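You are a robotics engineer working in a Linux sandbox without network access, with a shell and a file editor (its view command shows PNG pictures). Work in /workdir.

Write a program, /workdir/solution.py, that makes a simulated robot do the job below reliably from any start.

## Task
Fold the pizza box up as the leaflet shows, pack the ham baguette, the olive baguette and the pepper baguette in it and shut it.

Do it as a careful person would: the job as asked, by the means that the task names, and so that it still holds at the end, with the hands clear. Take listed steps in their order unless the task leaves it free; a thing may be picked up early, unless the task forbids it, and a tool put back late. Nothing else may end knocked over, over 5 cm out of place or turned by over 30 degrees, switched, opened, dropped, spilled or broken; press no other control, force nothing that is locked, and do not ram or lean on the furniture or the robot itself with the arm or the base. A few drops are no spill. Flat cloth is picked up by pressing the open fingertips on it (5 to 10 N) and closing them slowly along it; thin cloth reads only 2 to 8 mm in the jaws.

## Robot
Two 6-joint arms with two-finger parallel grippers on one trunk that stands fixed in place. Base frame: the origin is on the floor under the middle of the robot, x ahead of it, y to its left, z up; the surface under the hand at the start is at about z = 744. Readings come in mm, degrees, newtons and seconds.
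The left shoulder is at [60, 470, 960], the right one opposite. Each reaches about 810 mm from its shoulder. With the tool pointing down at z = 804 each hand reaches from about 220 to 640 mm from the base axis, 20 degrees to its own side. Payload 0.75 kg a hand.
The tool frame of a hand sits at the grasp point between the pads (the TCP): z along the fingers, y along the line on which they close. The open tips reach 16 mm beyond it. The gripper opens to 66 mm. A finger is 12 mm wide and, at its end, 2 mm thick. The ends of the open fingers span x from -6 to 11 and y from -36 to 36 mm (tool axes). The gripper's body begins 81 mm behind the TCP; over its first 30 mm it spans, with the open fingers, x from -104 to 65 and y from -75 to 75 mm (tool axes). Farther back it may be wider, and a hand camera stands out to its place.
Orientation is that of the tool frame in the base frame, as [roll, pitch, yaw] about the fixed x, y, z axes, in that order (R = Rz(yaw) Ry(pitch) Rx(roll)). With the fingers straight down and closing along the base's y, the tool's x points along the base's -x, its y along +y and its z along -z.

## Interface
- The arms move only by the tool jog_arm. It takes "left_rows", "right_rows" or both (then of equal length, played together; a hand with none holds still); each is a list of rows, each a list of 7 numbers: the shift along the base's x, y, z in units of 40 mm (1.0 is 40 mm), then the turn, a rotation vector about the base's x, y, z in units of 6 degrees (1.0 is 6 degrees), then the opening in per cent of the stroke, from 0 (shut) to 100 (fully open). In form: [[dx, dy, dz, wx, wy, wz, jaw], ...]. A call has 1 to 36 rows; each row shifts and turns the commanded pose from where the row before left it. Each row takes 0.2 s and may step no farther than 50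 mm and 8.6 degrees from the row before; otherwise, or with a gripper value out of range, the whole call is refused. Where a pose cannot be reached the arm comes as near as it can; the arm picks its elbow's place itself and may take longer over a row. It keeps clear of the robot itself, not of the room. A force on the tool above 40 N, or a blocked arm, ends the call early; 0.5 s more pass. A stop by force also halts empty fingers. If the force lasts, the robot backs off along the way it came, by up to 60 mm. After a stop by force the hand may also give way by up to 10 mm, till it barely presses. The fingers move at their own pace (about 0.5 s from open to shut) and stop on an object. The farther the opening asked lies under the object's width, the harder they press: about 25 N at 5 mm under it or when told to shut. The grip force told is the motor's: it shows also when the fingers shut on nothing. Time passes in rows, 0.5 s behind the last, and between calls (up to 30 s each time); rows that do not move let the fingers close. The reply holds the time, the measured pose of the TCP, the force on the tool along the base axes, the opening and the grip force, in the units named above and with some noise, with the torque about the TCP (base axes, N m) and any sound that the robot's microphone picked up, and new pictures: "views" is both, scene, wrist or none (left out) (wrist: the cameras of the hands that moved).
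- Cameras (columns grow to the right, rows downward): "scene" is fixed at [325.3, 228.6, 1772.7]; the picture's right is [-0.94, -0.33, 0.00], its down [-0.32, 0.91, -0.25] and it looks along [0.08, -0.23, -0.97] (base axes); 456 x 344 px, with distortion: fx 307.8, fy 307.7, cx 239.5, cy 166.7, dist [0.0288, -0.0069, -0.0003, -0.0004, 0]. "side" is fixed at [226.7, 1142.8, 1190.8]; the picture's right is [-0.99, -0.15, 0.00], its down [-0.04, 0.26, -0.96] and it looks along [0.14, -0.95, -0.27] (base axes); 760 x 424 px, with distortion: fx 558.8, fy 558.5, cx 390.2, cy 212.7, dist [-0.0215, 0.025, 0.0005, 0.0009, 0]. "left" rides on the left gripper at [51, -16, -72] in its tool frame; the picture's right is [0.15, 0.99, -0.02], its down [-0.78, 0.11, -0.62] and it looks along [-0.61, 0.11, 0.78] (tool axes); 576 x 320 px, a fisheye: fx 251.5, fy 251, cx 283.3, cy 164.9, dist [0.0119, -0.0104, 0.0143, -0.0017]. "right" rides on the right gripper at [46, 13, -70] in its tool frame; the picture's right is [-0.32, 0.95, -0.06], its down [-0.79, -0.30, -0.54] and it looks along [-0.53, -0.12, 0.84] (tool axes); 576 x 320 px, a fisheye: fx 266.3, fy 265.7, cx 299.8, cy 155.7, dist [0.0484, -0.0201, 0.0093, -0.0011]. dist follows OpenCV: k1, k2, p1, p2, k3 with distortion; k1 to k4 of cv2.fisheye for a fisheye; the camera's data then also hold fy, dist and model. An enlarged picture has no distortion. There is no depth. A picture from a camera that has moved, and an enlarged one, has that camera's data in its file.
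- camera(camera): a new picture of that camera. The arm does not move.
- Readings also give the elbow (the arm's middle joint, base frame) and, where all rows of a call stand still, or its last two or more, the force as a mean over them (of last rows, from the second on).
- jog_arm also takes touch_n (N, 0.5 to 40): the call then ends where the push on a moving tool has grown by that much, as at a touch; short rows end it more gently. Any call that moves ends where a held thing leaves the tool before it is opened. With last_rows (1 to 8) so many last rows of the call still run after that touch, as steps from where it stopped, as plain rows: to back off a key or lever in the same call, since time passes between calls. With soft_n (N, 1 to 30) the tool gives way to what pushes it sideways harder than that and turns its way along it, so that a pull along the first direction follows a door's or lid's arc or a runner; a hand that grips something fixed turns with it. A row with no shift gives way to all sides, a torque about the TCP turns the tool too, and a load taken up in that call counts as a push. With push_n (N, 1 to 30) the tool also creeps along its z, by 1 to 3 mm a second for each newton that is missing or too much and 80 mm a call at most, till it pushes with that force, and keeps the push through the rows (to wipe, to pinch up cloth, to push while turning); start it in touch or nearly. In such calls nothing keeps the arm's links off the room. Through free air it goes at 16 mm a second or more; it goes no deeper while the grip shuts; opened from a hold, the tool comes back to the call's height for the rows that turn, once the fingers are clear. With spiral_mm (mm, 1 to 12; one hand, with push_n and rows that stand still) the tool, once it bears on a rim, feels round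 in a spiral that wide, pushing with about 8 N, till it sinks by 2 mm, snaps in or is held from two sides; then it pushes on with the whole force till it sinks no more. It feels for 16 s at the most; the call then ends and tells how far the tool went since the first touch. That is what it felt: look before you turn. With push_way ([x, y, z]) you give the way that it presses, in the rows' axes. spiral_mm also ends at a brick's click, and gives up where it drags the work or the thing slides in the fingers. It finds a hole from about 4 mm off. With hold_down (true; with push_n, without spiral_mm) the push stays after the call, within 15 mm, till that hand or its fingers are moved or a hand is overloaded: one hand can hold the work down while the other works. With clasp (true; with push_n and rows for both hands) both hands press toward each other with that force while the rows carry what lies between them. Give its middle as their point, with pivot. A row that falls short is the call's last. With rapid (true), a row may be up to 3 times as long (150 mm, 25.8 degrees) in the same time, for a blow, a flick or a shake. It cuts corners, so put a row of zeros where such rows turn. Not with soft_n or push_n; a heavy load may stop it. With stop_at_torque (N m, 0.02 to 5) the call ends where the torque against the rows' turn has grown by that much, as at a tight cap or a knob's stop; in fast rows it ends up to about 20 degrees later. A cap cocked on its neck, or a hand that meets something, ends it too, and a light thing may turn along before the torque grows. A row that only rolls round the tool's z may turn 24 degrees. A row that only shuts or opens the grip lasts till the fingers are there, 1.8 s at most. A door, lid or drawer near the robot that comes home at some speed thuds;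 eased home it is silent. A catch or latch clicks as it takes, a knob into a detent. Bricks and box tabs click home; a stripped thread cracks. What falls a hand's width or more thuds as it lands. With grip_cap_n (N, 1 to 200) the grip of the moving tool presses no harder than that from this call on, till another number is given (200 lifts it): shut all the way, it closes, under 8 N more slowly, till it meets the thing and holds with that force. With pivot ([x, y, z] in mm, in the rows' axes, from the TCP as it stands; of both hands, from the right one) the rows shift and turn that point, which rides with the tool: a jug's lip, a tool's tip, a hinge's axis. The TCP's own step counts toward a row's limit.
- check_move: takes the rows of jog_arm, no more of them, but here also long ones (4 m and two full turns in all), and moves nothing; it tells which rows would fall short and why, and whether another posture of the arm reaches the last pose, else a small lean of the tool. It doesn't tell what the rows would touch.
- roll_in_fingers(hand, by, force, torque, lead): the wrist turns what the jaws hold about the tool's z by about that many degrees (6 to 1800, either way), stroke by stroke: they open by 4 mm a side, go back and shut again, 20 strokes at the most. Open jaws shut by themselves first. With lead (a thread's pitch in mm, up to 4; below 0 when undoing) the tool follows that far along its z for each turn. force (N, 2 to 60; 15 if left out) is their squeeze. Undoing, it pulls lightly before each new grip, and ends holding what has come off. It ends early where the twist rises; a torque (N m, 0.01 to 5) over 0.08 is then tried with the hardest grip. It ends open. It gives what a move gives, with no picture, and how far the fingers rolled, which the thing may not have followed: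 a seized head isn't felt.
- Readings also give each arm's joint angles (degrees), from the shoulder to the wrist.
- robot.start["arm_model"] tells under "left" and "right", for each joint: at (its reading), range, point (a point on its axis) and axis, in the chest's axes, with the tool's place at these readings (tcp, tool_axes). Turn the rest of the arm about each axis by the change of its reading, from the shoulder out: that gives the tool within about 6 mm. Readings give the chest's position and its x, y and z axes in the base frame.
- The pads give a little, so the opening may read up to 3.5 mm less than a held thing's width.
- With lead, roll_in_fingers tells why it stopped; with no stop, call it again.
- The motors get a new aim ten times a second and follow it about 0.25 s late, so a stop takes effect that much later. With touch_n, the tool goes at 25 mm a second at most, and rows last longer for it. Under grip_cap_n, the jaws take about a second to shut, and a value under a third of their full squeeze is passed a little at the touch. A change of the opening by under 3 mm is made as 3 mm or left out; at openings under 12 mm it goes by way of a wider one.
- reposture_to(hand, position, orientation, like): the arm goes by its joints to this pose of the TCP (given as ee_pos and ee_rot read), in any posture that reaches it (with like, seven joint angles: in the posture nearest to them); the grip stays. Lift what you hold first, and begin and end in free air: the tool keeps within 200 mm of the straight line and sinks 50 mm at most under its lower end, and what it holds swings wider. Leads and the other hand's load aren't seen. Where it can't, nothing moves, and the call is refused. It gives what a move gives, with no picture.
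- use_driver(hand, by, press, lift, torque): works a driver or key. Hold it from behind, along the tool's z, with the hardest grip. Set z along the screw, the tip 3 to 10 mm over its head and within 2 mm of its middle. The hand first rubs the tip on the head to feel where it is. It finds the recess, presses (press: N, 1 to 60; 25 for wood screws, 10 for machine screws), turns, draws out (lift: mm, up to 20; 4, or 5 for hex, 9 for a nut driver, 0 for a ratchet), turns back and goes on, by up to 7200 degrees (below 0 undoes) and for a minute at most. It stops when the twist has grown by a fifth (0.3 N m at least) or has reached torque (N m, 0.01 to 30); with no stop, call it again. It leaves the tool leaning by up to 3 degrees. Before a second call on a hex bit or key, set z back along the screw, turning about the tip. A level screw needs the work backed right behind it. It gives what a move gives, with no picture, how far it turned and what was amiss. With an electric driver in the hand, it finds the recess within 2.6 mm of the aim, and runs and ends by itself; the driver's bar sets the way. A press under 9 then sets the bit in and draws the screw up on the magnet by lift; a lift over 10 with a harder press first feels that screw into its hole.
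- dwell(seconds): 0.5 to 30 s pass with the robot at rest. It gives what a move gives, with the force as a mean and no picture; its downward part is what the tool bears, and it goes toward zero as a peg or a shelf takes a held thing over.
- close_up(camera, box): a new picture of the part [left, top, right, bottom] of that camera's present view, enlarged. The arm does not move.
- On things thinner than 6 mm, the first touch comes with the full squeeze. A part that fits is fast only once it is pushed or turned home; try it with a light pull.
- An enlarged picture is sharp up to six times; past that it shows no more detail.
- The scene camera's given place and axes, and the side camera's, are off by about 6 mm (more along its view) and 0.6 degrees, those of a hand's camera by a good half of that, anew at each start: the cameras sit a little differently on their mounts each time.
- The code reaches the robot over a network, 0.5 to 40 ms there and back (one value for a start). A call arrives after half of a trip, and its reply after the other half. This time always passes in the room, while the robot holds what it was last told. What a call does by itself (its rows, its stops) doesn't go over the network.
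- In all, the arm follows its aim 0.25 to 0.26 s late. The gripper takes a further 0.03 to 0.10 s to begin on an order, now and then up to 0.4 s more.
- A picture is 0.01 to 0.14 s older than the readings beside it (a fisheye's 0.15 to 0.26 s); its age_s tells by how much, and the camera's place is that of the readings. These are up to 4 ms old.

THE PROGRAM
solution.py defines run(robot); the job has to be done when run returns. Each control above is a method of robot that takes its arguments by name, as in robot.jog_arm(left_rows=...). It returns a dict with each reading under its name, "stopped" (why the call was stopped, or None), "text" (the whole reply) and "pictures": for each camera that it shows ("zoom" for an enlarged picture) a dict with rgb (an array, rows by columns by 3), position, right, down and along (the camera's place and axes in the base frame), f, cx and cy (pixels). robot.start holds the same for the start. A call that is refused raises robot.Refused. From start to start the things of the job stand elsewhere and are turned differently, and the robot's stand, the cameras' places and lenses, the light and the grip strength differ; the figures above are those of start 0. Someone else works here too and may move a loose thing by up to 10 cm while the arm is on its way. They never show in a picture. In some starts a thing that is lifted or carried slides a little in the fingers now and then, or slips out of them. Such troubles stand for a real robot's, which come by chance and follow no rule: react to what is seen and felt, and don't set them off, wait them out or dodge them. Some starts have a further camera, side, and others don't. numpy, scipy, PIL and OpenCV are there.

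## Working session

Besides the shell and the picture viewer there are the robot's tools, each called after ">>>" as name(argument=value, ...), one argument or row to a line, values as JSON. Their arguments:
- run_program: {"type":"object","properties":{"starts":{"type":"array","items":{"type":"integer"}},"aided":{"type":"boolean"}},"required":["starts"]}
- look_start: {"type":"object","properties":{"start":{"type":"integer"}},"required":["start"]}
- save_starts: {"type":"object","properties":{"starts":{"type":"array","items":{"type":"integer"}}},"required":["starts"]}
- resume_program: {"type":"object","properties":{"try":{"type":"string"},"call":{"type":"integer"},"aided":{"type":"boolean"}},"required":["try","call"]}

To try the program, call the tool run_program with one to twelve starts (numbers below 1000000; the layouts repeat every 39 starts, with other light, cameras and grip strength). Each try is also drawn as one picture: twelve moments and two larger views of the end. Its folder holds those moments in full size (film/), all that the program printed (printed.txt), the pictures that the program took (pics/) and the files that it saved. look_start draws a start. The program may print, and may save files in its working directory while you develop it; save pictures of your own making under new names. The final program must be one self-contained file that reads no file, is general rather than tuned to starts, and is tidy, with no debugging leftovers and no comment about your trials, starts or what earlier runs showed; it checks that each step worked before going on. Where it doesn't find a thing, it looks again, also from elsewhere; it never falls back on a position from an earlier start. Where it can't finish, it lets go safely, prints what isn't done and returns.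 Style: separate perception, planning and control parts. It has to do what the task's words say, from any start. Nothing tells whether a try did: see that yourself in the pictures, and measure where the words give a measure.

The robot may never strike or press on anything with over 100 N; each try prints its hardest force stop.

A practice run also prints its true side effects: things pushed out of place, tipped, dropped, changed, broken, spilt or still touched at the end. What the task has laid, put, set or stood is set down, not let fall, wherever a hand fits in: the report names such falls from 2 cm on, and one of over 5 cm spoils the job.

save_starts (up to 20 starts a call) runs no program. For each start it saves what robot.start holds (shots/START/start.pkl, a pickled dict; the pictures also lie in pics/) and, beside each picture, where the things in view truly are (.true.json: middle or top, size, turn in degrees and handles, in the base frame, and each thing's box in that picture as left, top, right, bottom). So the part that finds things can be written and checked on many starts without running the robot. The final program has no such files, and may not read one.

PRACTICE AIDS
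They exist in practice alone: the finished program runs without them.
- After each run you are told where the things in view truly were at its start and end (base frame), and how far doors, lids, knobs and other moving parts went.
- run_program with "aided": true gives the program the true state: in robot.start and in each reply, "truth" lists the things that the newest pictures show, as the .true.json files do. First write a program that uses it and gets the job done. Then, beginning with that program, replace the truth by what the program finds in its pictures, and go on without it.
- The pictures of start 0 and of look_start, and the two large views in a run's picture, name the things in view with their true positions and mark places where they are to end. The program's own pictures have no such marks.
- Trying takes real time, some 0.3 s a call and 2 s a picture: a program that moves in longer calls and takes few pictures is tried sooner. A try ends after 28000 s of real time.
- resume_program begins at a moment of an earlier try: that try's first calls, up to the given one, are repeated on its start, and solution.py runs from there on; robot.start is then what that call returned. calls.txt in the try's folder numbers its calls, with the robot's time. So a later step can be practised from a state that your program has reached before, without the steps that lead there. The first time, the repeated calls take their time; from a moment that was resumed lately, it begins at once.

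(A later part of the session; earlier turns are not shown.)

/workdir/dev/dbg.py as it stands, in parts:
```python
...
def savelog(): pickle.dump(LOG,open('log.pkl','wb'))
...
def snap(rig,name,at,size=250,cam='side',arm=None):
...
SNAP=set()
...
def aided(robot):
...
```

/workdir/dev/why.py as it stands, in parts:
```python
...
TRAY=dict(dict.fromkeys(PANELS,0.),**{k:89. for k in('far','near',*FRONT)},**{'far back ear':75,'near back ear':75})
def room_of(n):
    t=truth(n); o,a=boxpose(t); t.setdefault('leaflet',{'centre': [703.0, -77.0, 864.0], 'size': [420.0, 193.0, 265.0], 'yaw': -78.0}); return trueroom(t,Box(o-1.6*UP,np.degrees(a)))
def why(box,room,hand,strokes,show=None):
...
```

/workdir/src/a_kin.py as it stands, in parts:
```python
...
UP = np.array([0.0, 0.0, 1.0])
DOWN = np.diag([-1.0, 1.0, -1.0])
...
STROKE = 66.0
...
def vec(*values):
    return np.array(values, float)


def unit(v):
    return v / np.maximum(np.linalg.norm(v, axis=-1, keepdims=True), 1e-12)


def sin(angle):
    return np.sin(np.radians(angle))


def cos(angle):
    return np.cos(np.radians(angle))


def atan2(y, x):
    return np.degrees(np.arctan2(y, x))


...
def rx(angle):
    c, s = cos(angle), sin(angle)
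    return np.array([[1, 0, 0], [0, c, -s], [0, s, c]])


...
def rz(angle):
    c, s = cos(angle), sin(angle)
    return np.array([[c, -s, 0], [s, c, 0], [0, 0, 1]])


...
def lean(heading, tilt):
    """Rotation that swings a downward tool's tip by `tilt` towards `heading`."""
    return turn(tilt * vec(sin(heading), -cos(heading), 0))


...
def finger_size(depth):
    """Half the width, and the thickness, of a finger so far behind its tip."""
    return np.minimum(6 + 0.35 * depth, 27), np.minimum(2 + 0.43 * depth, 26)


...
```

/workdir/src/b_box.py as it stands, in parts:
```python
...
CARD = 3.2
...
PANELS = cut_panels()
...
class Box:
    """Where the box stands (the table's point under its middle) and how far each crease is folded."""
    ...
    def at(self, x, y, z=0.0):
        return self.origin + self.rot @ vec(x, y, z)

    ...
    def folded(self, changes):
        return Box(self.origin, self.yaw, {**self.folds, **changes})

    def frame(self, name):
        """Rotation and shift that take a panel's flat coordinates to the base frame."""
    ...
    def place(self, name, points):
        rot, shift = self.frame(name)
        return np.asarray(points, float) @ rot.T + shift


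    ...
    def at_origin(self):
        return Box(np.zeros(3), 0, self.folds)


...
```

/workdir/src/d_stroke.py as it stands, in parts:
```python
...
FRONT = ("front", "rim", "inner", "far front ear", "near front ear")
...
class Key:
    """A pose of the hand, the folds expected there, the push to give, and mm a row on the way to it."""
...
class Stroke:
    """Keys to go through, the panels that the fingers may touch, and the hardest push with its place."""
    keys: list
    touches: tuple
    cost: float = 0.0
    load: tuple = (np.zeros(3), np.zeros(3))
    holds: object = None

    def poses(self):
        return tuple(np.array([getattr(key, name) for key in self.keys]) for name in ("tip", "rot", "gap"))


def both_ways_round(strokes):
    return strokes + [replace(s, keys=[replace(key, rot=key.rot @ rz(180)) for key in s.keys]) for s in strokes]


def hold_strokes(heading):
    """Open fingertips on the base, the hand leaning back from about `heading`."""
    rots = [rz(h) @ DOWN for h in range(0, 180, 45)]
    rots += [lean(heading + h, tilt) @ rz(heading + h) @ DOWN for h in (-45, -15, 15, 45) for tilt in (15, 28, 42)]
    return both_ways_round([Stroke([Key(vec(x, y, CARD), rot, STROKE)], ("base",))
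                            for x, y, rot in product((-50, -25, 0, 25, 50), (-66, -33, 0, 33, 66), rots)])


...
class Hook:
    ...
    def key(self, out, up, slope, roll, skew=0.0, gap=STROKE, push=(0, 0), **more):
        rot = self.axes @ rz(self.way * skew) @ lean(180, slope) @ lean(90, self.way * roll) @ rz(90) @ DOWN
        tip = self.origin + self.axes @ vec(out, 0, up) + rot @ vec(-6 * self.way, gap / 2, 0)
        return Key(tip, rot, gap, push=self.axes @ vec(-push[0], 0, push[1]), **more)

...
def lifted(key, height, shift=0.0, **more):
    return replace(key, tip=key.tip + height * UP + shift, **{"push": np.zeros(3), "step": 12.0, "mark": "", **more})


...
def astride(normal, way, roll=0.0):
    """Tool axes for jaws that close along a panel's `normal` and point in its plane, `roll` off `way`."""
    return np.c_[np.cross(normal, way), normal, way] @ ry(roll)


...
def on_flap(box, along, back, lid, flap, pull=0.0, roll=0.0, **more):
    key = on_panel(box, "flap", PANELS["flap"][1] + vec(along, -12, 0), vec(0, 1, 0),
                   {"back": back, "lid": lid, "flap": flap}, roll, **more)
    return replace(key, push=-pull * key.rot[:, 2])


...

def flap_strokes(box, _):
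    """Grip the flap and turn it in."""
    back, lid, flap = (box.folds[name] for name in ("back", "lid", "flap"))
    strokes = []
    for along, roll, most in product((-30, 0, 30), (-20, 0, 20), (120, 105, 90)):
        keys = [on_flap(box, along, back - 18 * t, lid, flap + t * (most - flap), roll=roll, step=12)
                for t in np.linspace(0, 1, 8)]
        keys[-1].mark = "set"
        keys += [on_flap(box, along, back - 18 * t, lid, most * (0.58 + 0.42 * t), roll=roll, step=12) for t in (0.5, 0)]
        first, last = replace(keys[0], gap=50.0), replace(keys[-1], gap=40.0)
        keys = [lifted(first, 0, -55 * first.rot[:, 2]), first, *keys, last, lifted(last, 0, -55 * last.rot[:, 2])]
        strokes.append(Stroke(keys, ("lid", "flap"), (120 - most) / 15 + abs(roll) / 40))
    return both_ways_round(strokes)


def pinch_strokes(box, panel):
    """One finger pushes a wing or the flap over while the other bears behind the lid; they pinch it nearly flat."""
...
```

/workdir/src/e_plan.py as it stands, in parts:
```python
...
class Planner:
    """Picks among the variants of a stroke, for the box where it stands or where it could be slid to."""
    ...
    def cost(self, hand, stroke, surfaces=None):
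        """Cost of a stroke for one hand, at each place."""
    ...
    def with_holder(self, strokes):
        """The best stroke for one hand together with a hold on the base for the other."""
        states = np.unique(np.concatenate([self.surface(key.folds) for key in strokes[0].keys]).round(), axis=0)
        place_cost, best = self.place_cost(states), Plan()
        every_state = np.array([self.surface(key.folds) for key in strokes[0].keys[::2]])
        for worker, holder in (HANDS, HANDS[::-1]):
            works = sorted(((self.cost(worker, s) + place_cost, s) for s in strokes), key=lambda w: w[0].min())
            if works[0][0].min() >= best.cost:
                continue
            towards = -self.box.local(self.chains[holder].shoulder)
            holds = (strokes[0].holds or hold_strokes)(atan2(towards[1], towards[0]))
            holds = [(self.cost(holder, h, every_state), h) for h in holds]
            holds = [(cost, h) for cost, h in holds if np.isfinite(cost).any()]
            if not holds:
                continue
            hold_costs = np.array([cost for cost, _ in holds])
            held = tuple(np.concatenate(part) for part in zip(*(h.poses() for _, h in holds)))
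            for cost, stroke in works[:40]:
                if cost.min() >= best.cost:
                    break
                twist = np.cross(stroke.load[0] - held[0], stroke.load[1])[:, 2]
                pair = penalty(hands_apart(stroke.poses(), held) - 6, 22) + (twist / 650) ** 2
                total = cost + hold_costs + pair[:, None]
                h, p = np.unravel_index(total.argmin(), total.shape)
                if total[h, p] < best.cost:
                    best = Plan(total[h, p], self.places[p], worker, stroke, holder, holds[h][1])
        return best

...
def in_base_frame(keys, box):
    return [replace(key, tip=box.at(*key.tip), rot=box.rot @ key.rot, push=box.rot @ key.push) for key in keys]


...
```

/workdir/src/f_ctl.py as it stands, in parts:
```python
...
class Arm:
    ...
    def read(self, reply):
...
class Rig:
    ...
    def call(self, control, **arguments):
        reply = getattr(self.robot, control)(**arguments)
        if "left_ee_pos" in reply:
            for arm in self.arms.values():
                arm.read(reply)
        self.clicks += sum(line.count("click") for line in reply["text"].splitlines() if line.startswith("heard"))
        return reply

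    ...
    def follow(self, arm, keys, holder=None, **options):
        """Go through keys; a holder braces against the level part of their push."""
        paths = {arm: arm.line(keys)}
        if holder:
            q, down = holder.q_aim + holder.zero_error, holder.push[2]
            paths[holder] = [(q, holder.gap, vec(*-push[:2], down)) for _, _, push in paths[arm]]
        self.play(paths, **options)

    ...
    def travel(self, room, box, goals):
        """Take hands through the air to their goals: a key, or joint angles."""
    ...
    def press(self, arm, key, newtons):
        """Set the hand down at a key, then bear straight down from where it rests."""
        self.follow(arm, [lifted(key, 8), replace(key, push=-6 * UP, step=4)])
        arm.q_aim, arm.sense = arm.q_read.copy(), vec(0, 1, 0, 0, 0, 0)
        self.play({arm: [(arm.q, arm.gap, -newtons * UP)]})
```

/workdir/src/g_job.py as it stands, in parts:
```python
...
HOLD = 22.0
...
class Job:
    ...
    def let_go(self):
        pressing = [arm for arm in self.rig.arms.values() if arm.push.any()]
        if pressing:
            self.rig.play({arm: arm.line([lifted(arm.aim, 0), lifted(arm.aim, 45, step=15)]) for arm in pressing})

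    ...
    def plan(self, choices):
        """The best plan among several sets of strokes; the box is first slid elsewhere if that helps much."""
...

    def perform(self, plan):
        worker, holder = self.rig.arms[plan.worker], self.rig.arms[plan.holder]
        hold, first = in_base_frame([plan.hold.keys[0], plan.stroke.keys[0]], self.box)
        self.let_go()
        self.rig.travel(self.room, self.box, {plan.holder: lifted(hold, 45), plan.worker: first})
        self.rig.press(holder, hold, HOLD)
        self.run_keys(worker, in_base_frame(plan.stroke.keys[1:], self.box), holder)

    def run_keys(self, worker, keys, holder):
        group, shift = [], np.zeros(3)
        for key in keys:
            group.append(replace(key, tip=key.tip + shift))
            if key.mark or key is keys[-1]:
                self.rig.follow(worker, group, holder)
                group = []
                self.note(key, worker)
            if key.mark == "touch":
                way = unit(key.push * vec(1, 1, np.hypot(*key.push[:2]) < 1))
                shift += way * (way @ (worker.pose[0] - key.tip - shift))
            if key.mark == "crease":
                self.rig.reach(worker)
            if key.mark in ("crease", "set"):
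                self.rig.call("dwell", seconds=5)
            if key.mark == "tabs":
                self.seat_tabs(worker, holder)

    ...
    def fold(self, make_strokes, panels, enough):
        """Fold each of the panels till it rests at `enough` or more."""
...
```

View /tmp/m.png

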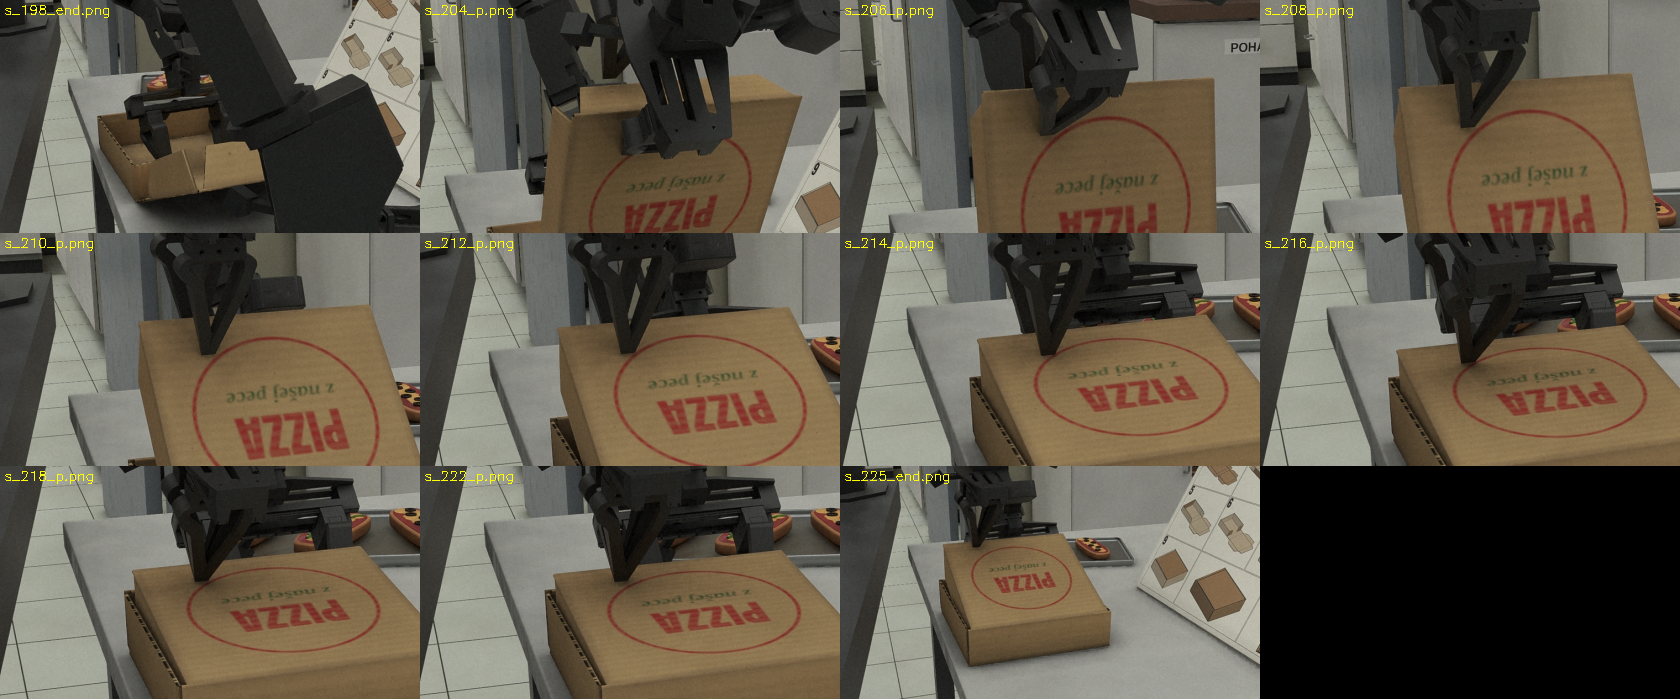

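```bash
cd /workdir && python3 - <<'E'
p='src/d_stroke.py'; s=open(p).read()
a=s.index('def flap_strokes')
s=s[:a]+'''def pinch_strokes(box, wing):
    """One finger pushes a wing over while the other bears behind the lid; they pinch it nearly flat."""
    middle, axes = box.crease(wing)
    out, inside, crease = axes[:, 0], axes[:, 2], box.frame("lid")[0][:, 1]
    strokes = []
    for roll, part in product((-5, 10, 25, 40), (1, 0.7, 0.4)):
        lead = max(finger_size(depth)[0] * cos(roll) - depth * sin(roll) for depth in (0, 18))

        def pinch(reach, height, room, skew, push=0.0, **more):
            normal = cos(part * skew) * inside + sin(part * skew) * out
            across = cos(part * skew) * out - sin(part * skew) * inside
            gap = min((height + CARD / 2 + room) / cos(part * skew), STROKE)
            tip = middle - 54 * crease + reach * out + height * inside + lead * across - gap / 2 * normal
            folds = {wing: max(atan2(height, reach), box.folds[wing])}
            return Key(tip, astride(normal, cos(roll) * crease - sin(roll) * across), gap, folds, -push * out, 4, **more)

        first = pinch(26, 28, 16, 45)
        keys = [first, pinch(6, 25, 8, 45), pinch(-8, 25, 3, 30, 3), pinch(-24, 24, 0, 4, 5, mark="p"),
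                pinch(-27, 9, 0, 0, 2, mark="set"), pinch(-20, 26, 3, 8), pinch(0, 26, 8, 35), first]
        away = lifted(first, 0, -90 * first.rot[:, 2])
        strokes.append(Stroke([away, *keys, away], (wing, "lid", "flap"), 1 - part + (roll < 0),
                              (middle - 54 * crease, -4 * out)))
    return both_ways_round(strokes)


def flap_strokes(box, _):
    """Grip the flap and turn it in, but no farther than square: its spring is what holds the lid shut."""
    back, lid, flap = (box.folds[name] for name in ("back", "lid", "flap"))
    strokes = []
    for along, roll in product((-30, 0, 30), (-20, 0, 20)):
        keys = [on_flap(box, along, back, lid, angle, roll=roll, step=12) for angle in (*np.linspace(flap, 92, 7), 70, 50)]
        keys[-3].mark = "set"
        first, last = replace(keys[0], gap=50.0), replace(keys[-1], gap=40.0)
        keys = [lifted(first, 0, -55 * first.rot[:, 2]), first, *keys, last, lifted(last, 0, -55 * last.rot[:, 2])]
        strokes.append(Stroke(keys, ("lid", "flap"), abs(roll) / 40))
    return both_ways_round(strokes)


def swing_strokes(box, _):
    """Swing the lid over with two fingertips till the wings are inside; later, back the box from behind."""
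    back, lid = box.folds["back"], box.folds["lid"]
    strokes = []
    for along, first, last in product((-20, 0, 20), (14, 24), (50, 62)):
        def on_lid(back, lid, lever, part, room=0.0, **more):
            folds, slope = {"back": back, "lid": lid}, first + part * (last - first)
            rot, shift = box.folded(folds).frame("lid")
            tip = shift + rot @ (PANELS["lid"][1] + vec(along, -lever, -CARD / 2 - room - 6 * abs(cos(back + lid - slope))))
            return Key(tip, lean(90, 90 - slope) @ rz(90) @ DOWN, STROKE, folds, step=10, **more)

        under = on_lid(back, lid, 158, 0, 20)
        stop = Key(vec(along, -98.1 - 6 * sin(last), 36), on_lid(90, 70, 90, 1).rot, STROKE, {"back": 90, "lid": 72})
        keys = [lifted(under, 0, -50 * under.rot[:, 2]), under, on_lid(62, lid + 6, 152, 0.3, mark="p"),
                on_lid(88, 14 + lid / 2, 142, 0.7, mark="p"), on_lid(90, 32, 125, 1, mark="p"), on_lid(90, 40, 100, 1, mark="p"),
                on_lid(90, 54, 102, 1, mark="p"), on_lid(90, 66, 104, 1, push=-2 * UP, mark="over"),
                on_lid(90, 72, 90, 1, 25), lifted(stop, 45, vec(0, -12, 0)), lifted(stop, 0, vec(0, -12, 0)), stop]
        strokes.append(Stroke(keys, ("lid", "flap", "back"), abs(along) / 40 + (first > 20) / 2, holds=tuck_strokes(box)))
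    return both_ways_round(strokes)


def tuck_strokes(box):
    """Stop the box from the front; then fork the lid's corner, tuck the flap in and press the lid home."""
    strokes = []
    for along, tilt, slope, way in product((-25, 0, 25), (30, 45), (112, 120), (1, -1)):
        def fork(lid, flap, lever, room=0.0, **more):
            folds = {"back": 90, "lid": lid, "flap": flap}
            state, rot = box.folded(folds), lean(-90, slope - 90) @ DOWN
            front = state.place("flap", PANELS["flap"][1] + vec(along, -lever, -CARD / 2))
            top, normal = state.place("lid", PANELS["flap"][1] - CARD / 2 * UP), state.frame("lid")[0][:, 2]
            gap = (front - top) @ normal / (rot[:, 1] @ normal)
            wide = min(gap + room, STROKE)
            return Key(front + (wide / 2 - gap) * rot[:, 1], rot, wide, folds, step=3, **more)

        stop = Key(vec(along, 101 + 6 * cos(tilt), 6 * sin(tilt)), lean(-90, tilt) @ rz(90 * way) @ DOWN, STROKE)
        held = replace(fork(71, 96, 24, 66, mark="over"), folds={"back": 90, "lid": 71})
        above, home = lifted(held, 45), fork(90, 96, 24, 66, push=-8 * UP, mark="set")
        keys = [stop, lifted(stop, 30, vec(0, 45, 0)), replace(lifted(above, 0, vec(0, 60, 0)), rot=above.rot @ rz(45 * way)),
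                above, held, fork(74, 100, 24, push=vec(0, -6, -1), mark="p"), fork(77, 103, 23, push=vec(0, -7, -1), mark="p"),
                fork(81, 103, 19, push=vec(0, -7, -3), mark="p"), fork(81, 103, 19, 66, push=-2 * UP, mark="p"), home,
                lifted(home, 8, step=2, mark="p"), lifted(home, 70)]
        strokes.append(Stroke(keys, ("lid", "flap", *FRONT), abs(along) / 40))
    return both_ways_round(strokes)
'''
s=s.replace("    holds: object = None\n","    holds: list = None\n")
open(p,'w').write(s)
p='src/e_plan.py'; s=open(p).read()
s=s.replace("holds = (strokes[0].holds or hold_strokes)(atan2(towards[1], towards[0]))\n            holds = [(self.cost(holder, h, every_state), h) for h in holds]","holds = strokes[0].holds or hold_strokes(atan2(towards[1], towards[0]))\n            holds = [(self.cost(holder, h, None if h.keys[1:] else every_state), h) for h in holds]")
s=s.replace("held = tuple(np.concatenate(part) for part in zip(*(h.poses() for _, h in holds)))","held = Stroke([h.keys[0] for _, h in holds], ()).poses()")
open(p,'w').write(s)
p='src/g_job.py'; s=open(p).read()
s=s.replace('''    def perform(self, plan):
        worker''','''    def take_places(self, plan):
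        worker''').replace('''HOLD)
        self.run_keys(worker, in_base_frame(plan.stroke.keys[1:], self.box), holder)
''','''HOLD)
        return worker, holder

    def perform(self, plan):
        worker, holder = self.take_places(plan)
        self.run_keys(worker, in_base_frame(plan.stroke.keys[1:], self.box), holder)

    def shut(self, plan):
        """One hand swings the lid over against the other; then they swap roles for the flap."""
        swinger, tucker = self.take_places(plan)
        swing, tuck = (in_base_frame(stroke.keys[1:], self.box) for stroke in (plan.stroke, plan.hold))
        i, j = ([key.mark for key in keys].index("over") + 1 for keys in (swing, tuck))
        self.run_keys(swinger, swing[:i])
        self.run_keys(tucker, [lifted(tucker.aim, 0), *tuck[:j]])
        self.run_keys(swinger, swing[i:])
        self.run_keys(tucker, tuck[j:], swinger)
        self.rig.follow(swinger, swing[-2:-4:-1])
''').replace("def run_keys(self, worker, keys, holder):","def run_keys(self, worker, keys, holder=None):")
open(p,'w').write(s)
E
cat > dev/e18.py <<'E'
def run(robot):
    try:
        job=aided(robot)
        job.fold(flap_strokes,('flap',),40)
        SNAP.update(('p','over'))
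        job.shut(Planner(job.rig.chains,job.room,job.box).with_holder(swing_strokes(job.box.at_origin(),0)))
        job.rig.call('dwell',seconds=30)
    finally:
        snap(job.rig,'end',job.box.at(0,0,30),400); savelog()
E
RES=046:180 ./mk dev/e18.py && T=40 ./dry | cut -c1-100
```

```text
 plan lid P=1 0.3s 0.0 [359. -15.] 12 right sc0.0 [ -30. -298.] hold [-50.   0.] [0. 0.]
 plan lid P=1 0.0s None
Traceback (most recent call last):
  File "/workdir/dev/dry.py", line 39, in <module>
    try: run(Fake()); print('dry ok',len(LOG),'calls',round(T[0]),'s')
  File "/workdir/solution.py", line 1292, in run
    job.shut(Planner(job.rig.chains,job.room,job.box).with_holder(swing_strokes(job.box.at_origin(),
  File "/workdir/solution.py", line 1134, in shut
    swinger, tucker = self.take_places(plan)
  File "/workdir/solution.py", line 1121, in take_places
    worker, holder = self.rig.arms[plan.worker], self.rig.arms[plan.holder]
KeyError: None
```

```bash
cd /workdir && cat dev/why.py && cat > /tmp/t.py <<'E'
exec(open('/workdir/dev/why.py').read())
box=Box([361,-21,731],12).folded({**TRAY,'back':34,'flap':52,'far wing':95,'near wing':95,'far back ear':92,'near back ear':92})
S=swing_strokes(box.at_origin(),0)
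why(box,room_of(12),'right',S,[4]); why(box,room_of(12),'left',S[0].holds,[10])
E
./py /tmp/t.py
```

```text
import glob,pickle,os
from dev.u import start,truth,boxpose
os.makedirs('/tmp/dry',exist_ok=True); os.chdir('/tmp/dry')
exec(''.join(open(f).read() for f in sorted(glob.glob('/workdir/src/[a-y]_*.py')))+open('/workdir/dev/dbg.py').read())
np.set_printoptions(precision=0)
CH={h:Chain([60,470 if h=='left' else -470,960]) for h in HANDS}
TRAY=dict(dict.fromkeys(PANELS,0.),**{k:89. for k in('far','near',*FRONT)},**{'far back ear':75,'near back ear':75})
def room_of(n):
    t=truth(n); o,a=boxpose(t); t.setdefault('leaflet',{'centre': [703.0, -77.0, 864.0], 'size': [420.0, 193.0, 265.0], 'yaw': -78.0}); return trueroom(t,Box(o-1.6*UP,np.degrees(a)))
def why(box,room,hand,strokes,show=None):
    P=Planner(CH,room,box); rows=[]
    for i,s in enumerate(strokes):
        tips,rots,gaps=s.poses(); q=CH[hand].solve(P.everywhere(tips)[0],box.rot@rots); pts=hand_points(tips,rots,gaps)
        sf=np.array([P.surface(k.folds) for k in s.keys]); card=np.where(sf[...,2]>CARD,hand_distance(sf,tips,rots,gaps,spared_points(s.touches)),999).min(1)
        w=box.origin+pts@box.rot.T
        rows.append((np.nan_to_num(np.minimum(q-JOINT_LOW,JOINT_HIGH-q),nan=-99).min(),i,np.c_[q,tips,gaps,card,pts[:,8:,2].min(1),room.clearance(w).min(1),room.inset(w[:,:4]).min(1)],posture_cost(q),P.cost(hand,s)))
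    r=max(rows,key=lambda r:r[0]) if show is None else rows[show]
    print('variant',r[1],'margin',round(r[0]),r[3],r[4],'| q, tip, gap, card, floor, room, inset'); print(np.nan_to_num(r[2],nan=999).round().astype(int))Traceback (most recent call last):
  File "/tmp/t.py", line 4, in <module>
    why(box,room_of(12),'right',S,[4]); why(box,room_of(12),'left',S[0].holds,[10])
    ~~~^^^^^^^^^^^^^^^^^^^^^^^^^^^^^^^
  File "<string>", line 17, in why
TypeError: list indices must be integers or slices, not list
```

```bash
cd /workdir && sed -i 's/,\[4\])/)/; s/,\[10\])/)/' /tmp/t.py && ./py /tmp/t.py
```

```text
variant 22 margin 27 0.0 [2.] | q, tip, gap, card, floor, room, inset
[[  -8   39  100   60   85   39   20 -329  115   66   40   64  181  135]
 [  -2   40  103   64   79   37   20 -283   94   66   28   43  169  131]
 [  14   23  105   65   70   57   20 -182  183   66   26  151  187  117]
 [  31   23   97   56   57   78   20  -73  190   66   27  185  165  101]
 [  39   28   91   47   52   90   20  -33  158   66   29  171  150   94]
 [  39   31   92   50   49   85   20  -34  128   66   30  142  151   94]
 [  41   34   90   51   47   86   20  -15  112   66   30  125  147   90]
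 [  42   36   89   52   45   85   20   -3   95   66   30  109  144   88]
 [  40   34   91   52   46   84   20  -20  105   66   32  119  148   91]
 [  29   32  102   55   49   68   20 -115   81   66   37   94  167  107]
 [  29   38  102   60   45   61   20 -115   36   66   14   49  156  107]
 [  30   38  101   60   45   62   20 -103   36   66    7   49  156  105]]
variant 20 margin 13 inf [inf] | q, tip, gap, card, floor, room, inset
[[ -41   38  117 -116   29  -32   25  105    4   66   24    7    5   65]
 [ -36   30  126 -111   31  -33   25  150   34   66   40   37    9   46]
 [ -44   16  107  -19   39    2   25  136  133   66   70  146   94   68]
 [ -49   25   94  -16   43  -51   25   76  133   66   55  145  122   92]
 [ -49   29   96  -18   37  -48   25   76   88   66   52  100  102   92]
 [ -49   31   93  -17   37  -49   25   63   84   41   51  100  118  103]
 [ -49   32   93  -18   36  -49   25   62   76   42   51   92  110  103]
 [ -49   33   94  -18   35  -48   25   64   67   40   52   83  101  102]
 [ -49   32   97  -20   33  -46   25   76   62   66   52   73   96   92]
 [ -50   38   91  -19   33  -48   25   51   39   66   49   51   95  103]
 [ -50   37   91  -18   34  -48   25   51   47   66   52   59   97  103]
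 [ -50   30   89  -15   42  -52   25   51  109   66   56  121  124  103]]
```

```bash
cd /workdir && python3 - <<'E'
p='src/d_stroke.py'; s=open(p).read()
s=s.replace("for along, tilt, slope, way in product((-25, 0, 25), (30, 45), (112, 120), (1, -1)):","for along, tilt, slope in product((-25, 0, 25), (45, 55), (112, 120)):")
s=s.replace("stop = Key(vec(along, 101 + 6 * cos(tilt), 6 * sin(tilt)), lean(-90, tilt) @ rz(90 * way) @ DOWN, STROKE)","stop = Key(vec(along, 101, 30), lean(-90, tilt) @ DOWN, 0.0)")
s=s.replace("keys = [stop, lifted(stop, 30, vec(0, 45, 0)), replace(lifted(above, 0, vec(0, 60, 0)), rot=above.rot @ rz(45 * way)),","keys = [lifted(stop, 50, vec(0, 25, 0)), lifted(stop, 0, vec(0, 10, 0)), replace(stop, step=3, mark=\"over\"),\n                lifted(stop, 25, vec(0, 25, 0)), lifted(stop, 70, vec(0, 30, 0)), lifted(above, 0, vec(0, 60, 0), gap=0.0),")
s=s.replace("lifted(stop, 0, vec(0, -12, 0)), stop]","lifted(stop, 0, vec(0, -12, 0)),\n                replace(stop, step=3, mark=\"over\"), lifted(stop, 0, vec(0, -12, 0)), lifted(stop, 60, vec(0, -40, 0))]")
open(p,'w').write(s)
p='src/g_job.py'; s=open(p).read()
a=s.index("    def take_places"); b=s.index("    def run_keys")
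s=s[:a]+'''    def perform(self, plan):
        worker, holder = self.rig.arms[plan.worker], self.rig.arms[plan.holder]
        hold, first = in_base_frame([plan.hold.keys[0], plan.stroke.keys[0]], self.box)
        self.let_go()
        self.rig.travel(self.room, self.box, {plan.holder: lifted(hold, 45), plan.worker: first})
        self.rig.press(holder, hold, HOLD)
        self.run_keys(worker, in_base_frame(plan.stroke.keys[1:], self.box), holder)

    def shut(self, plan):
        """The hands take turns: each goes on till it holds the box or the lid for the other."""
        todo = {plan.holder: in_base_frame(plan.hold.keys, self.box), plan.worker: in_base_frame(plan.stroke.keys, self.box)}
        self.let_go()
        self.rig.travel(self.room, self.box, {hand: keys.pop(0) for hand, keys in todo.items()})
        while any(todo.values()):
            for (hand, keys), other in zip(todo.items(), reversed(todo)):
                count = [*(key.mark for key in keys), "over"].index("over") + 1
                self.run_keys(self.rig.arms[hand], keys[:count], self.rig.arms[other])
                del keys[:count]

'''+s[b:]
s=s.replace("keys, holder=None):","keys, holder):")
open(p,'w').write(s)
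E
RES=046:180 ./mk dev/e18.py && T=40 ./dry | cut -c1-100
```

```text
dry ok 208 calls 103 s
 plan lid P=1 0.2s 0.0 [359. -15.] 12 right sc0.0 [ -30. -298.] hold [-50.   0.] [0. 0.]
 plan lid P=1 0.0s 6.1 [359. -15.] 12 right sc0.5 [   0. -300.] hold [ 25. 126.] [ 0.  -0.7]
```

>>> resume_program(
  try="046_start12",
  call=180,
  aided=true,
)

```text
start 12: the program ran to its end; ended at 608 s after 43 calls; force stops 0; side effects: order box lid is still touched; picture: runs/047_start12/film.png
truly, at the start (base frame, mm): pizza box middle [404.0, -52.0, 733.0], turned -177.0 degrees; ham baguette middle [377.0, 336.0, 745.0], turned 61.0 degrees; pizza box inside top [404.0, -53.0, 734.0], turned -177.0 degrees; olive baguette middle [536.0, 302.0, 745.0], turned -81.0 degrees; pepper baguette middle [449.0, 300.0, 745.0], turned -126.0 degrees; pizza box right side middle [289.0, -58.0, 733.0], turned to 0.0 degrees (shut 90.0, open 0.0); pizza box right front ear middle [281.0, 64.0, 733.0], turned to -0.0 degrees (shut 90.0, open 0.0); pizza box right back ear middle [296.0, -178.0, 733.0], turned to 0.0 degrees (shut 90.0, open 0.0); baking tray middle [466.0, 314.0, 737.0], turned 85.0 degrees; pizza box front wall middle [397.0, 69.0, 733.0], turned to -0.0 degrees (shut 90.0, open 0.0); pizza box back wall middle [411.0, -172.0, 733.0], turned to -0.0 degrees (shut 90.0, open 0.0); pizza box wall top middle [395.0, 96.0, 733.0], turned to -0.0 degrees (shut 90.0, open 0.0); pizza box inner wall middle [394.0, 123.0, 733.0], turned to 0.0 degrees (shut 90.0, open 0.0); pizza box left side middle [519.0, -45.0, 733.0], turned to 0.0 degrees (shut 90.0, open 0.0); pizza box right lid wing middle [313.0, -297.0, 733.0], turned to 0.0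 degrees (shut 90.0, open 0.0); pizza box left front ear middle [512.0, 78.0, 733.0], turned to -0.0 degrees (shut 90.0, open 0.0)
truly, at the end (base frame, mm): pizza box middle [368.0, -22.0, 733.0], turned -169.0 degrees; ham baguette middle [377.0, 336.0, 745.0], turned 61.0 degrees; pizza box inside top [368.0, -24.0, 734.0], turned -169.0 degrees; olive baguette middle [536.0, 302.0, 745.0], turned -81.0 degrees; pepper baguette middle [449.0, 300.0, 745.0], turned -126.0 degrees; pizza box lid flap middle [353.0, 57.0, 868.0], turned to 15.2 degrees (shut 90.0, open 0.0); pizza box wall top middle [350.0, 70.0, 781.0], turned to 79.6 degrees (shut 90.0, open 0.0); pizza box inner wall middle [351.0, 66.0, 758.0], turned to 99.4 degrees (shut 90.0, open 0.0); pizza box lid middle [372.0, -42.0, 822.0], turned to 68.7 degrees (shut 90.0, open 0.0); pizza box front wall middle [349.0, 73.0, 757.0], turned to 89.5 degrees (shut 90.0, open 0.0); pizza box back wall middle [387.0, -119.0, 757.0], turned to 84.0 degrees (shut 90.0, open 0.0); pizza box left lid wing middle [453.0, -14.0, 807.0], turned to 96.3 degrees (shut 90.0, open 0.0); pizza box right back ear middle [323.0, -126.0, 757.0], turned to 89.3 degrees (shut 90.0, open 0.0); pizza box left back ear middle [450.0, -101.0, 757.0], turned to 89.1 degrees (shut 90.0, open 0.0); pizza box right lid wing middle [284.0, -47.0, 807.0], turned to 88.5 degrees (shut 90.0, open 0.0); pizza box left side middle [458.0, -4.0, 757.0], turned to 89.1 degrees (shut 90.0, open 0.0)
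truly, parts that move: pizza box right side turns from 90 (shut) to 0 (open) degrees: 0 at the start, 0 to 88.7 on the way, 88.7 at the end; pizza box right front ear turns from 90 (shut) to 0 (open) degrees: -0 at the start, -0 to 89.6 on the way, 89.6 at the end; pizza box right back ear turns from 90 (shut) to 0 (open) degrees: 0 at the start, 0 to 94.1 on the way, 89.3 at the end; pizza box front wall turns from 90 (shut) to 0 (open) degrees: -0 at the start, -0 to 89.8 on the way, 89.5 at the end; pizza box back wall turns from 90 (shut) to 0 (open) degrees: -0 at the start, -0 to 90.7 on the way, 84 at the end; pizza box wall top turns from 90 (shut) to 0 (open) degrees: -0 at the start, -0 to 79.6 on the way, 79.6 at the end; pizza box inner wall turns from 90 (shut) to 0 (open) degrees: 0 at the start, 0 to 99.6 on the way, 99.4 at the end; pizza box left side turns from 90 (shut) to 0 (open) degrees: 0 at the start, 0 to 89.1 on the way, 89.1 at the end
```

```bash
cd /workdir && ./last 4 420 | grep -v "touch\|rolled\|^ plan\| p box \| over box " | cut -c1-200
```

```text
runs/047_start12
185 set t515 box=363,-24,12 Rs=89 Ls=89 Rbe=94 Lbe=93 fw=90 wt=79 iw=100 bw=35 Rw=89 flap=90 | 2 -4 2 w2 g33 p0
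187 end t524 flap=51 | 1 -1 -1 w40 g0 p0
190 over t534 box=363,-23,12 Lw=98 | -1 1 -2 w0 g26 p0
192 p t538 box=362,-24,11 Rfe=90 Lfe=90 lid=2 | 0 -1 -0 w64 g0 p0
194 p t541 t2 bw=91 lid=8 | 1 0 -1 w64 g0 p0
196 p t543 box=362,-27,11 t14 lid=26 | 1 -1 -0 w64 g0 p0
198 p t544 box=362,-26,11 t6 lid=38 | 3 -1 0 w64 g0 p0
200 p t545 lid=56 | 2 -1 -0 w64 g0 p0
202 over t546 box=361,-23,11 lid=66 | 1 -2 -3 w64 g0 p2
204 over t554 box=362,-28,11 lid=71 | -1 -1 1 w66 g1 p0
206 over t558 | 1 -1 -1 w64 g0 p0
208 p t560 box=368,-29,10 t9 Rbe=89 Lbe=89 bw=87 lid=85 flap=45 | 4 5 3 w50 g33 p6
210 p t561 box=369,-29,10 t11 lid=89 flap=41 | 6 6 4 w50 g32 p7
212 p t562 box=370,-31,10 t7 flap=35 | 7 7 1 w51 g33 p8
214 p t565 box=366,-24,11 lid=82 flap=41 | 0 -2 5 w66 g0 p2
216 set t567 box=373,-33,11 lid=90 flap=24 | 4 2 6 w66 g0 p8
218 p t574 box=370,-29,11 flap=5 | 1 1 -1 w66 g0 p0
220 end t576 box=368,-22,11 bw=84 lid=69 flap=15 | -3 -1 1 w66 g0 p0
221 end t578 | 1 0 -1 w64 g0 p0
223 end box 368,-22,11 Ls=89.1 Rbe=89.3 Lbe=89.1 fw=89.5 wt=79.6 iw=99.4 bw=84 lid=68.7 Lw=96.3 Rw=88.5 flap=15.2
```

View /tmp/m.png

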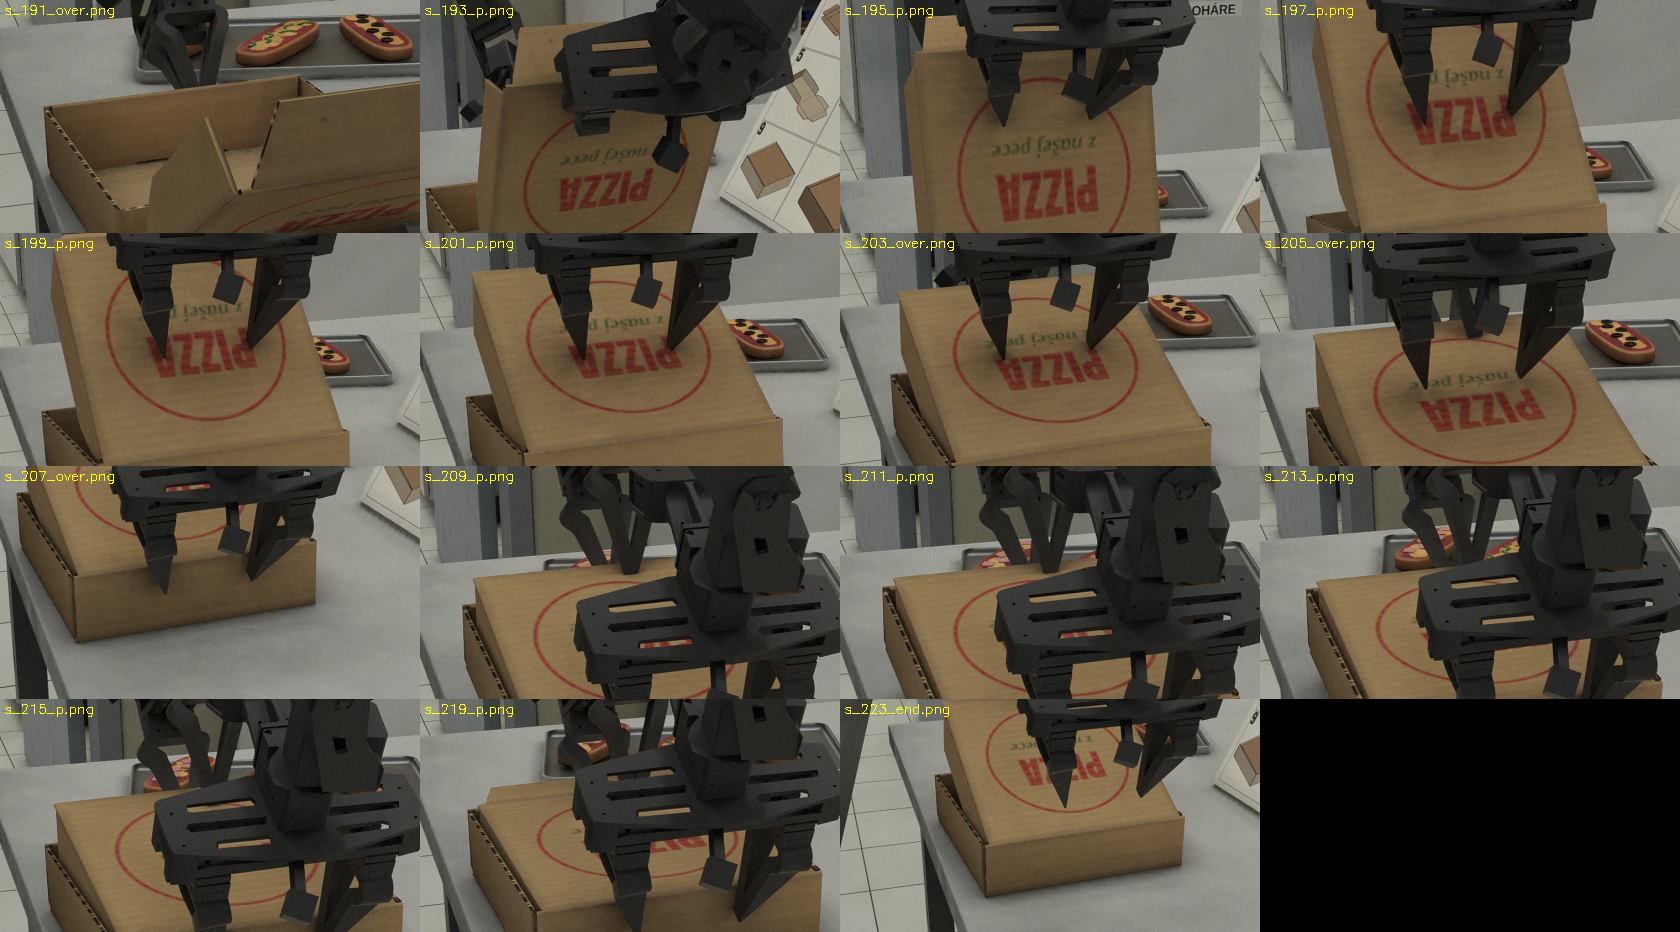

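```bash
cd /workdir && python3 - <<'E'
p='src/d_stroke.py'; s=open(p).read()
a=s.index('def tuck_strokes')
s=s[:a]+'''def tuck_strokes(box):
    """Stop the box from the front; then fork the lid's corner, tuck the flap in and press the lid home."""
    rest = box.folds["flap"]
    strokes = []
    for along, tilt in product((-25, 0, 25), (45, 55)):
        def fork(lid, flap, lever, push=(0, 0), **more):
            folds = {"back": 90, "lid": lid, "flap": flap}
            top, front = (box.folded(folds).place(panel, PANELS["flap"][1] + vec(along, y, -CARD / 2))
                          for panel, y in (("lid", 37), ("flap", -lever)))
            across = unit(front - top)
            return Key((top + front) / 2, astride(across, rx(-90) @ across), np.linalg.norm(front - top), folds,
                       -vec(0, *push), 3, **more)

        stop = Key(vec(along, 101, 30), lean(-90, tilt) @ DOWN, 0.0)
        held, home = fork(68, rest, 28, mark="over"), fork(90, -8, 10, (0, 6), mark="set")
        keys = [lifted(stop, 50, vec(0, 25, 0)), lifted(stop, 0, vec(0, 10, 0)), replace(stop, step=3, mark="over"),
                lifted(stop, 25, vec(0, 25, 0)), lifted(stop, 70, vec(0, 30, 0)), lifted(held, 40, vec(0, 55, 0), gap=0.0),
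                lifted(held, 40), held, fork(69, (rest + 95) / 2, 28, (3, 0), mark="p"), fork(71, 95, 27, (6, 0), mark="p"),
                fork(75, 101, 25, (7, 0), mark="p"), fork(81, 103, 20, (7, 2), mark="p"), fork(82, 70, 23, mark="p"), fork(83, 10, 20), home,
                lifted(home, 8, step=2, mark="p"), lifted(home, 70)]
        strokes.append(Stroke(keys, ("lid", "flap", *FRONT), abs(along) / 40))
    return both_ways_round(strokes)
'''
open(p,'w').write(s)
E
sed -i "/job.fold(flap/d; s/SNAP.update(('p','over'))/SNAP.update(('set',))/" dev/e18.py
RES=047:187 ./mk dev/e18.py && T=40 ./dry | cut -c1-100
```

```text
 plan lid P=1 0.0s None
Traceback (most recent call last):
  File "/workdir/dev/dry.py", line 39, in <module>
    try: run(Fake()); print('dry ok',len(LOG),'calls',round(T[0]),'s')
  File "/workdir/solution.py", line 1288, in run
    job.shut(Planner(job.rig.chains,job.room,job.box).with_holder(swing_strokes(job.box.at_origin(),
  File "/workdir/solution.py", line 1131, in shut
    todo = {plan.holder: in_base_frame(plan.hold.keys, self.box), plan.worker: in_base_frame(plan.st
AttributeError: 'NoneType' object has no attribute 'keys'
```

```bash
cd /workdir && sed -i "s/why(box,room_of(12),'right',S); //" /tmp/t.py && ./py /tmp/t.py
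```

```text
variant 11 margin 17 inf [inf] | q, tip, gap, card, floor, room, inset
[[ -36   26  126 -117   38 -120   25  126   80    0   61   74   46   84]
 [ -38   37  122 -125   41 -111   25  111   30    0   61   24   10   91]
 [ -39   37  121 -125   40 -112   25  101   30    0   60   24   14   95]
 [ -36   31  126 -121   40 -114   25  126   55    0   61   49   21   84]
 [ -35   22  128 -113   37 -124   25  131  100    0   61   94   63   82]
 [ -51   28   83    0   69  117   25  122  145    0   55  177  132   86]
 [ -53   38   66    0   77  115   25   67  145   60   55  177  146   96]
 [ -53   40   69    0   71  115   25   67  105   60   53  137  106   96]
 [ -52   35   81   -5   55  119   25   64   99   54   51  123   94   99]
 [ -50   32   90  -13   42  127   25   61   91   46   50  108   87  102]
 [ -49   31   94  -19   36  132   25   62   81   43   50   95   86  103]
 [ -49   33   95  -20   33  134   25   64   66   40   51   82   85  102]
 [ -50   34   92  -13   39  128   25   71   64   52   52   81   86   97]
 [ -54   44   69    2   70  114   25   75   71   57   53  100   93   93]
 [ -54   45   71    1   66  114   25   71   52   47   53   83   93   97]
 [ -54   44   70    1   67  114   25   71   60   47   53   91   93   97]
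 [ -54   40   67    1   75  114   25   71  122   47   70  153  123   97]]
```

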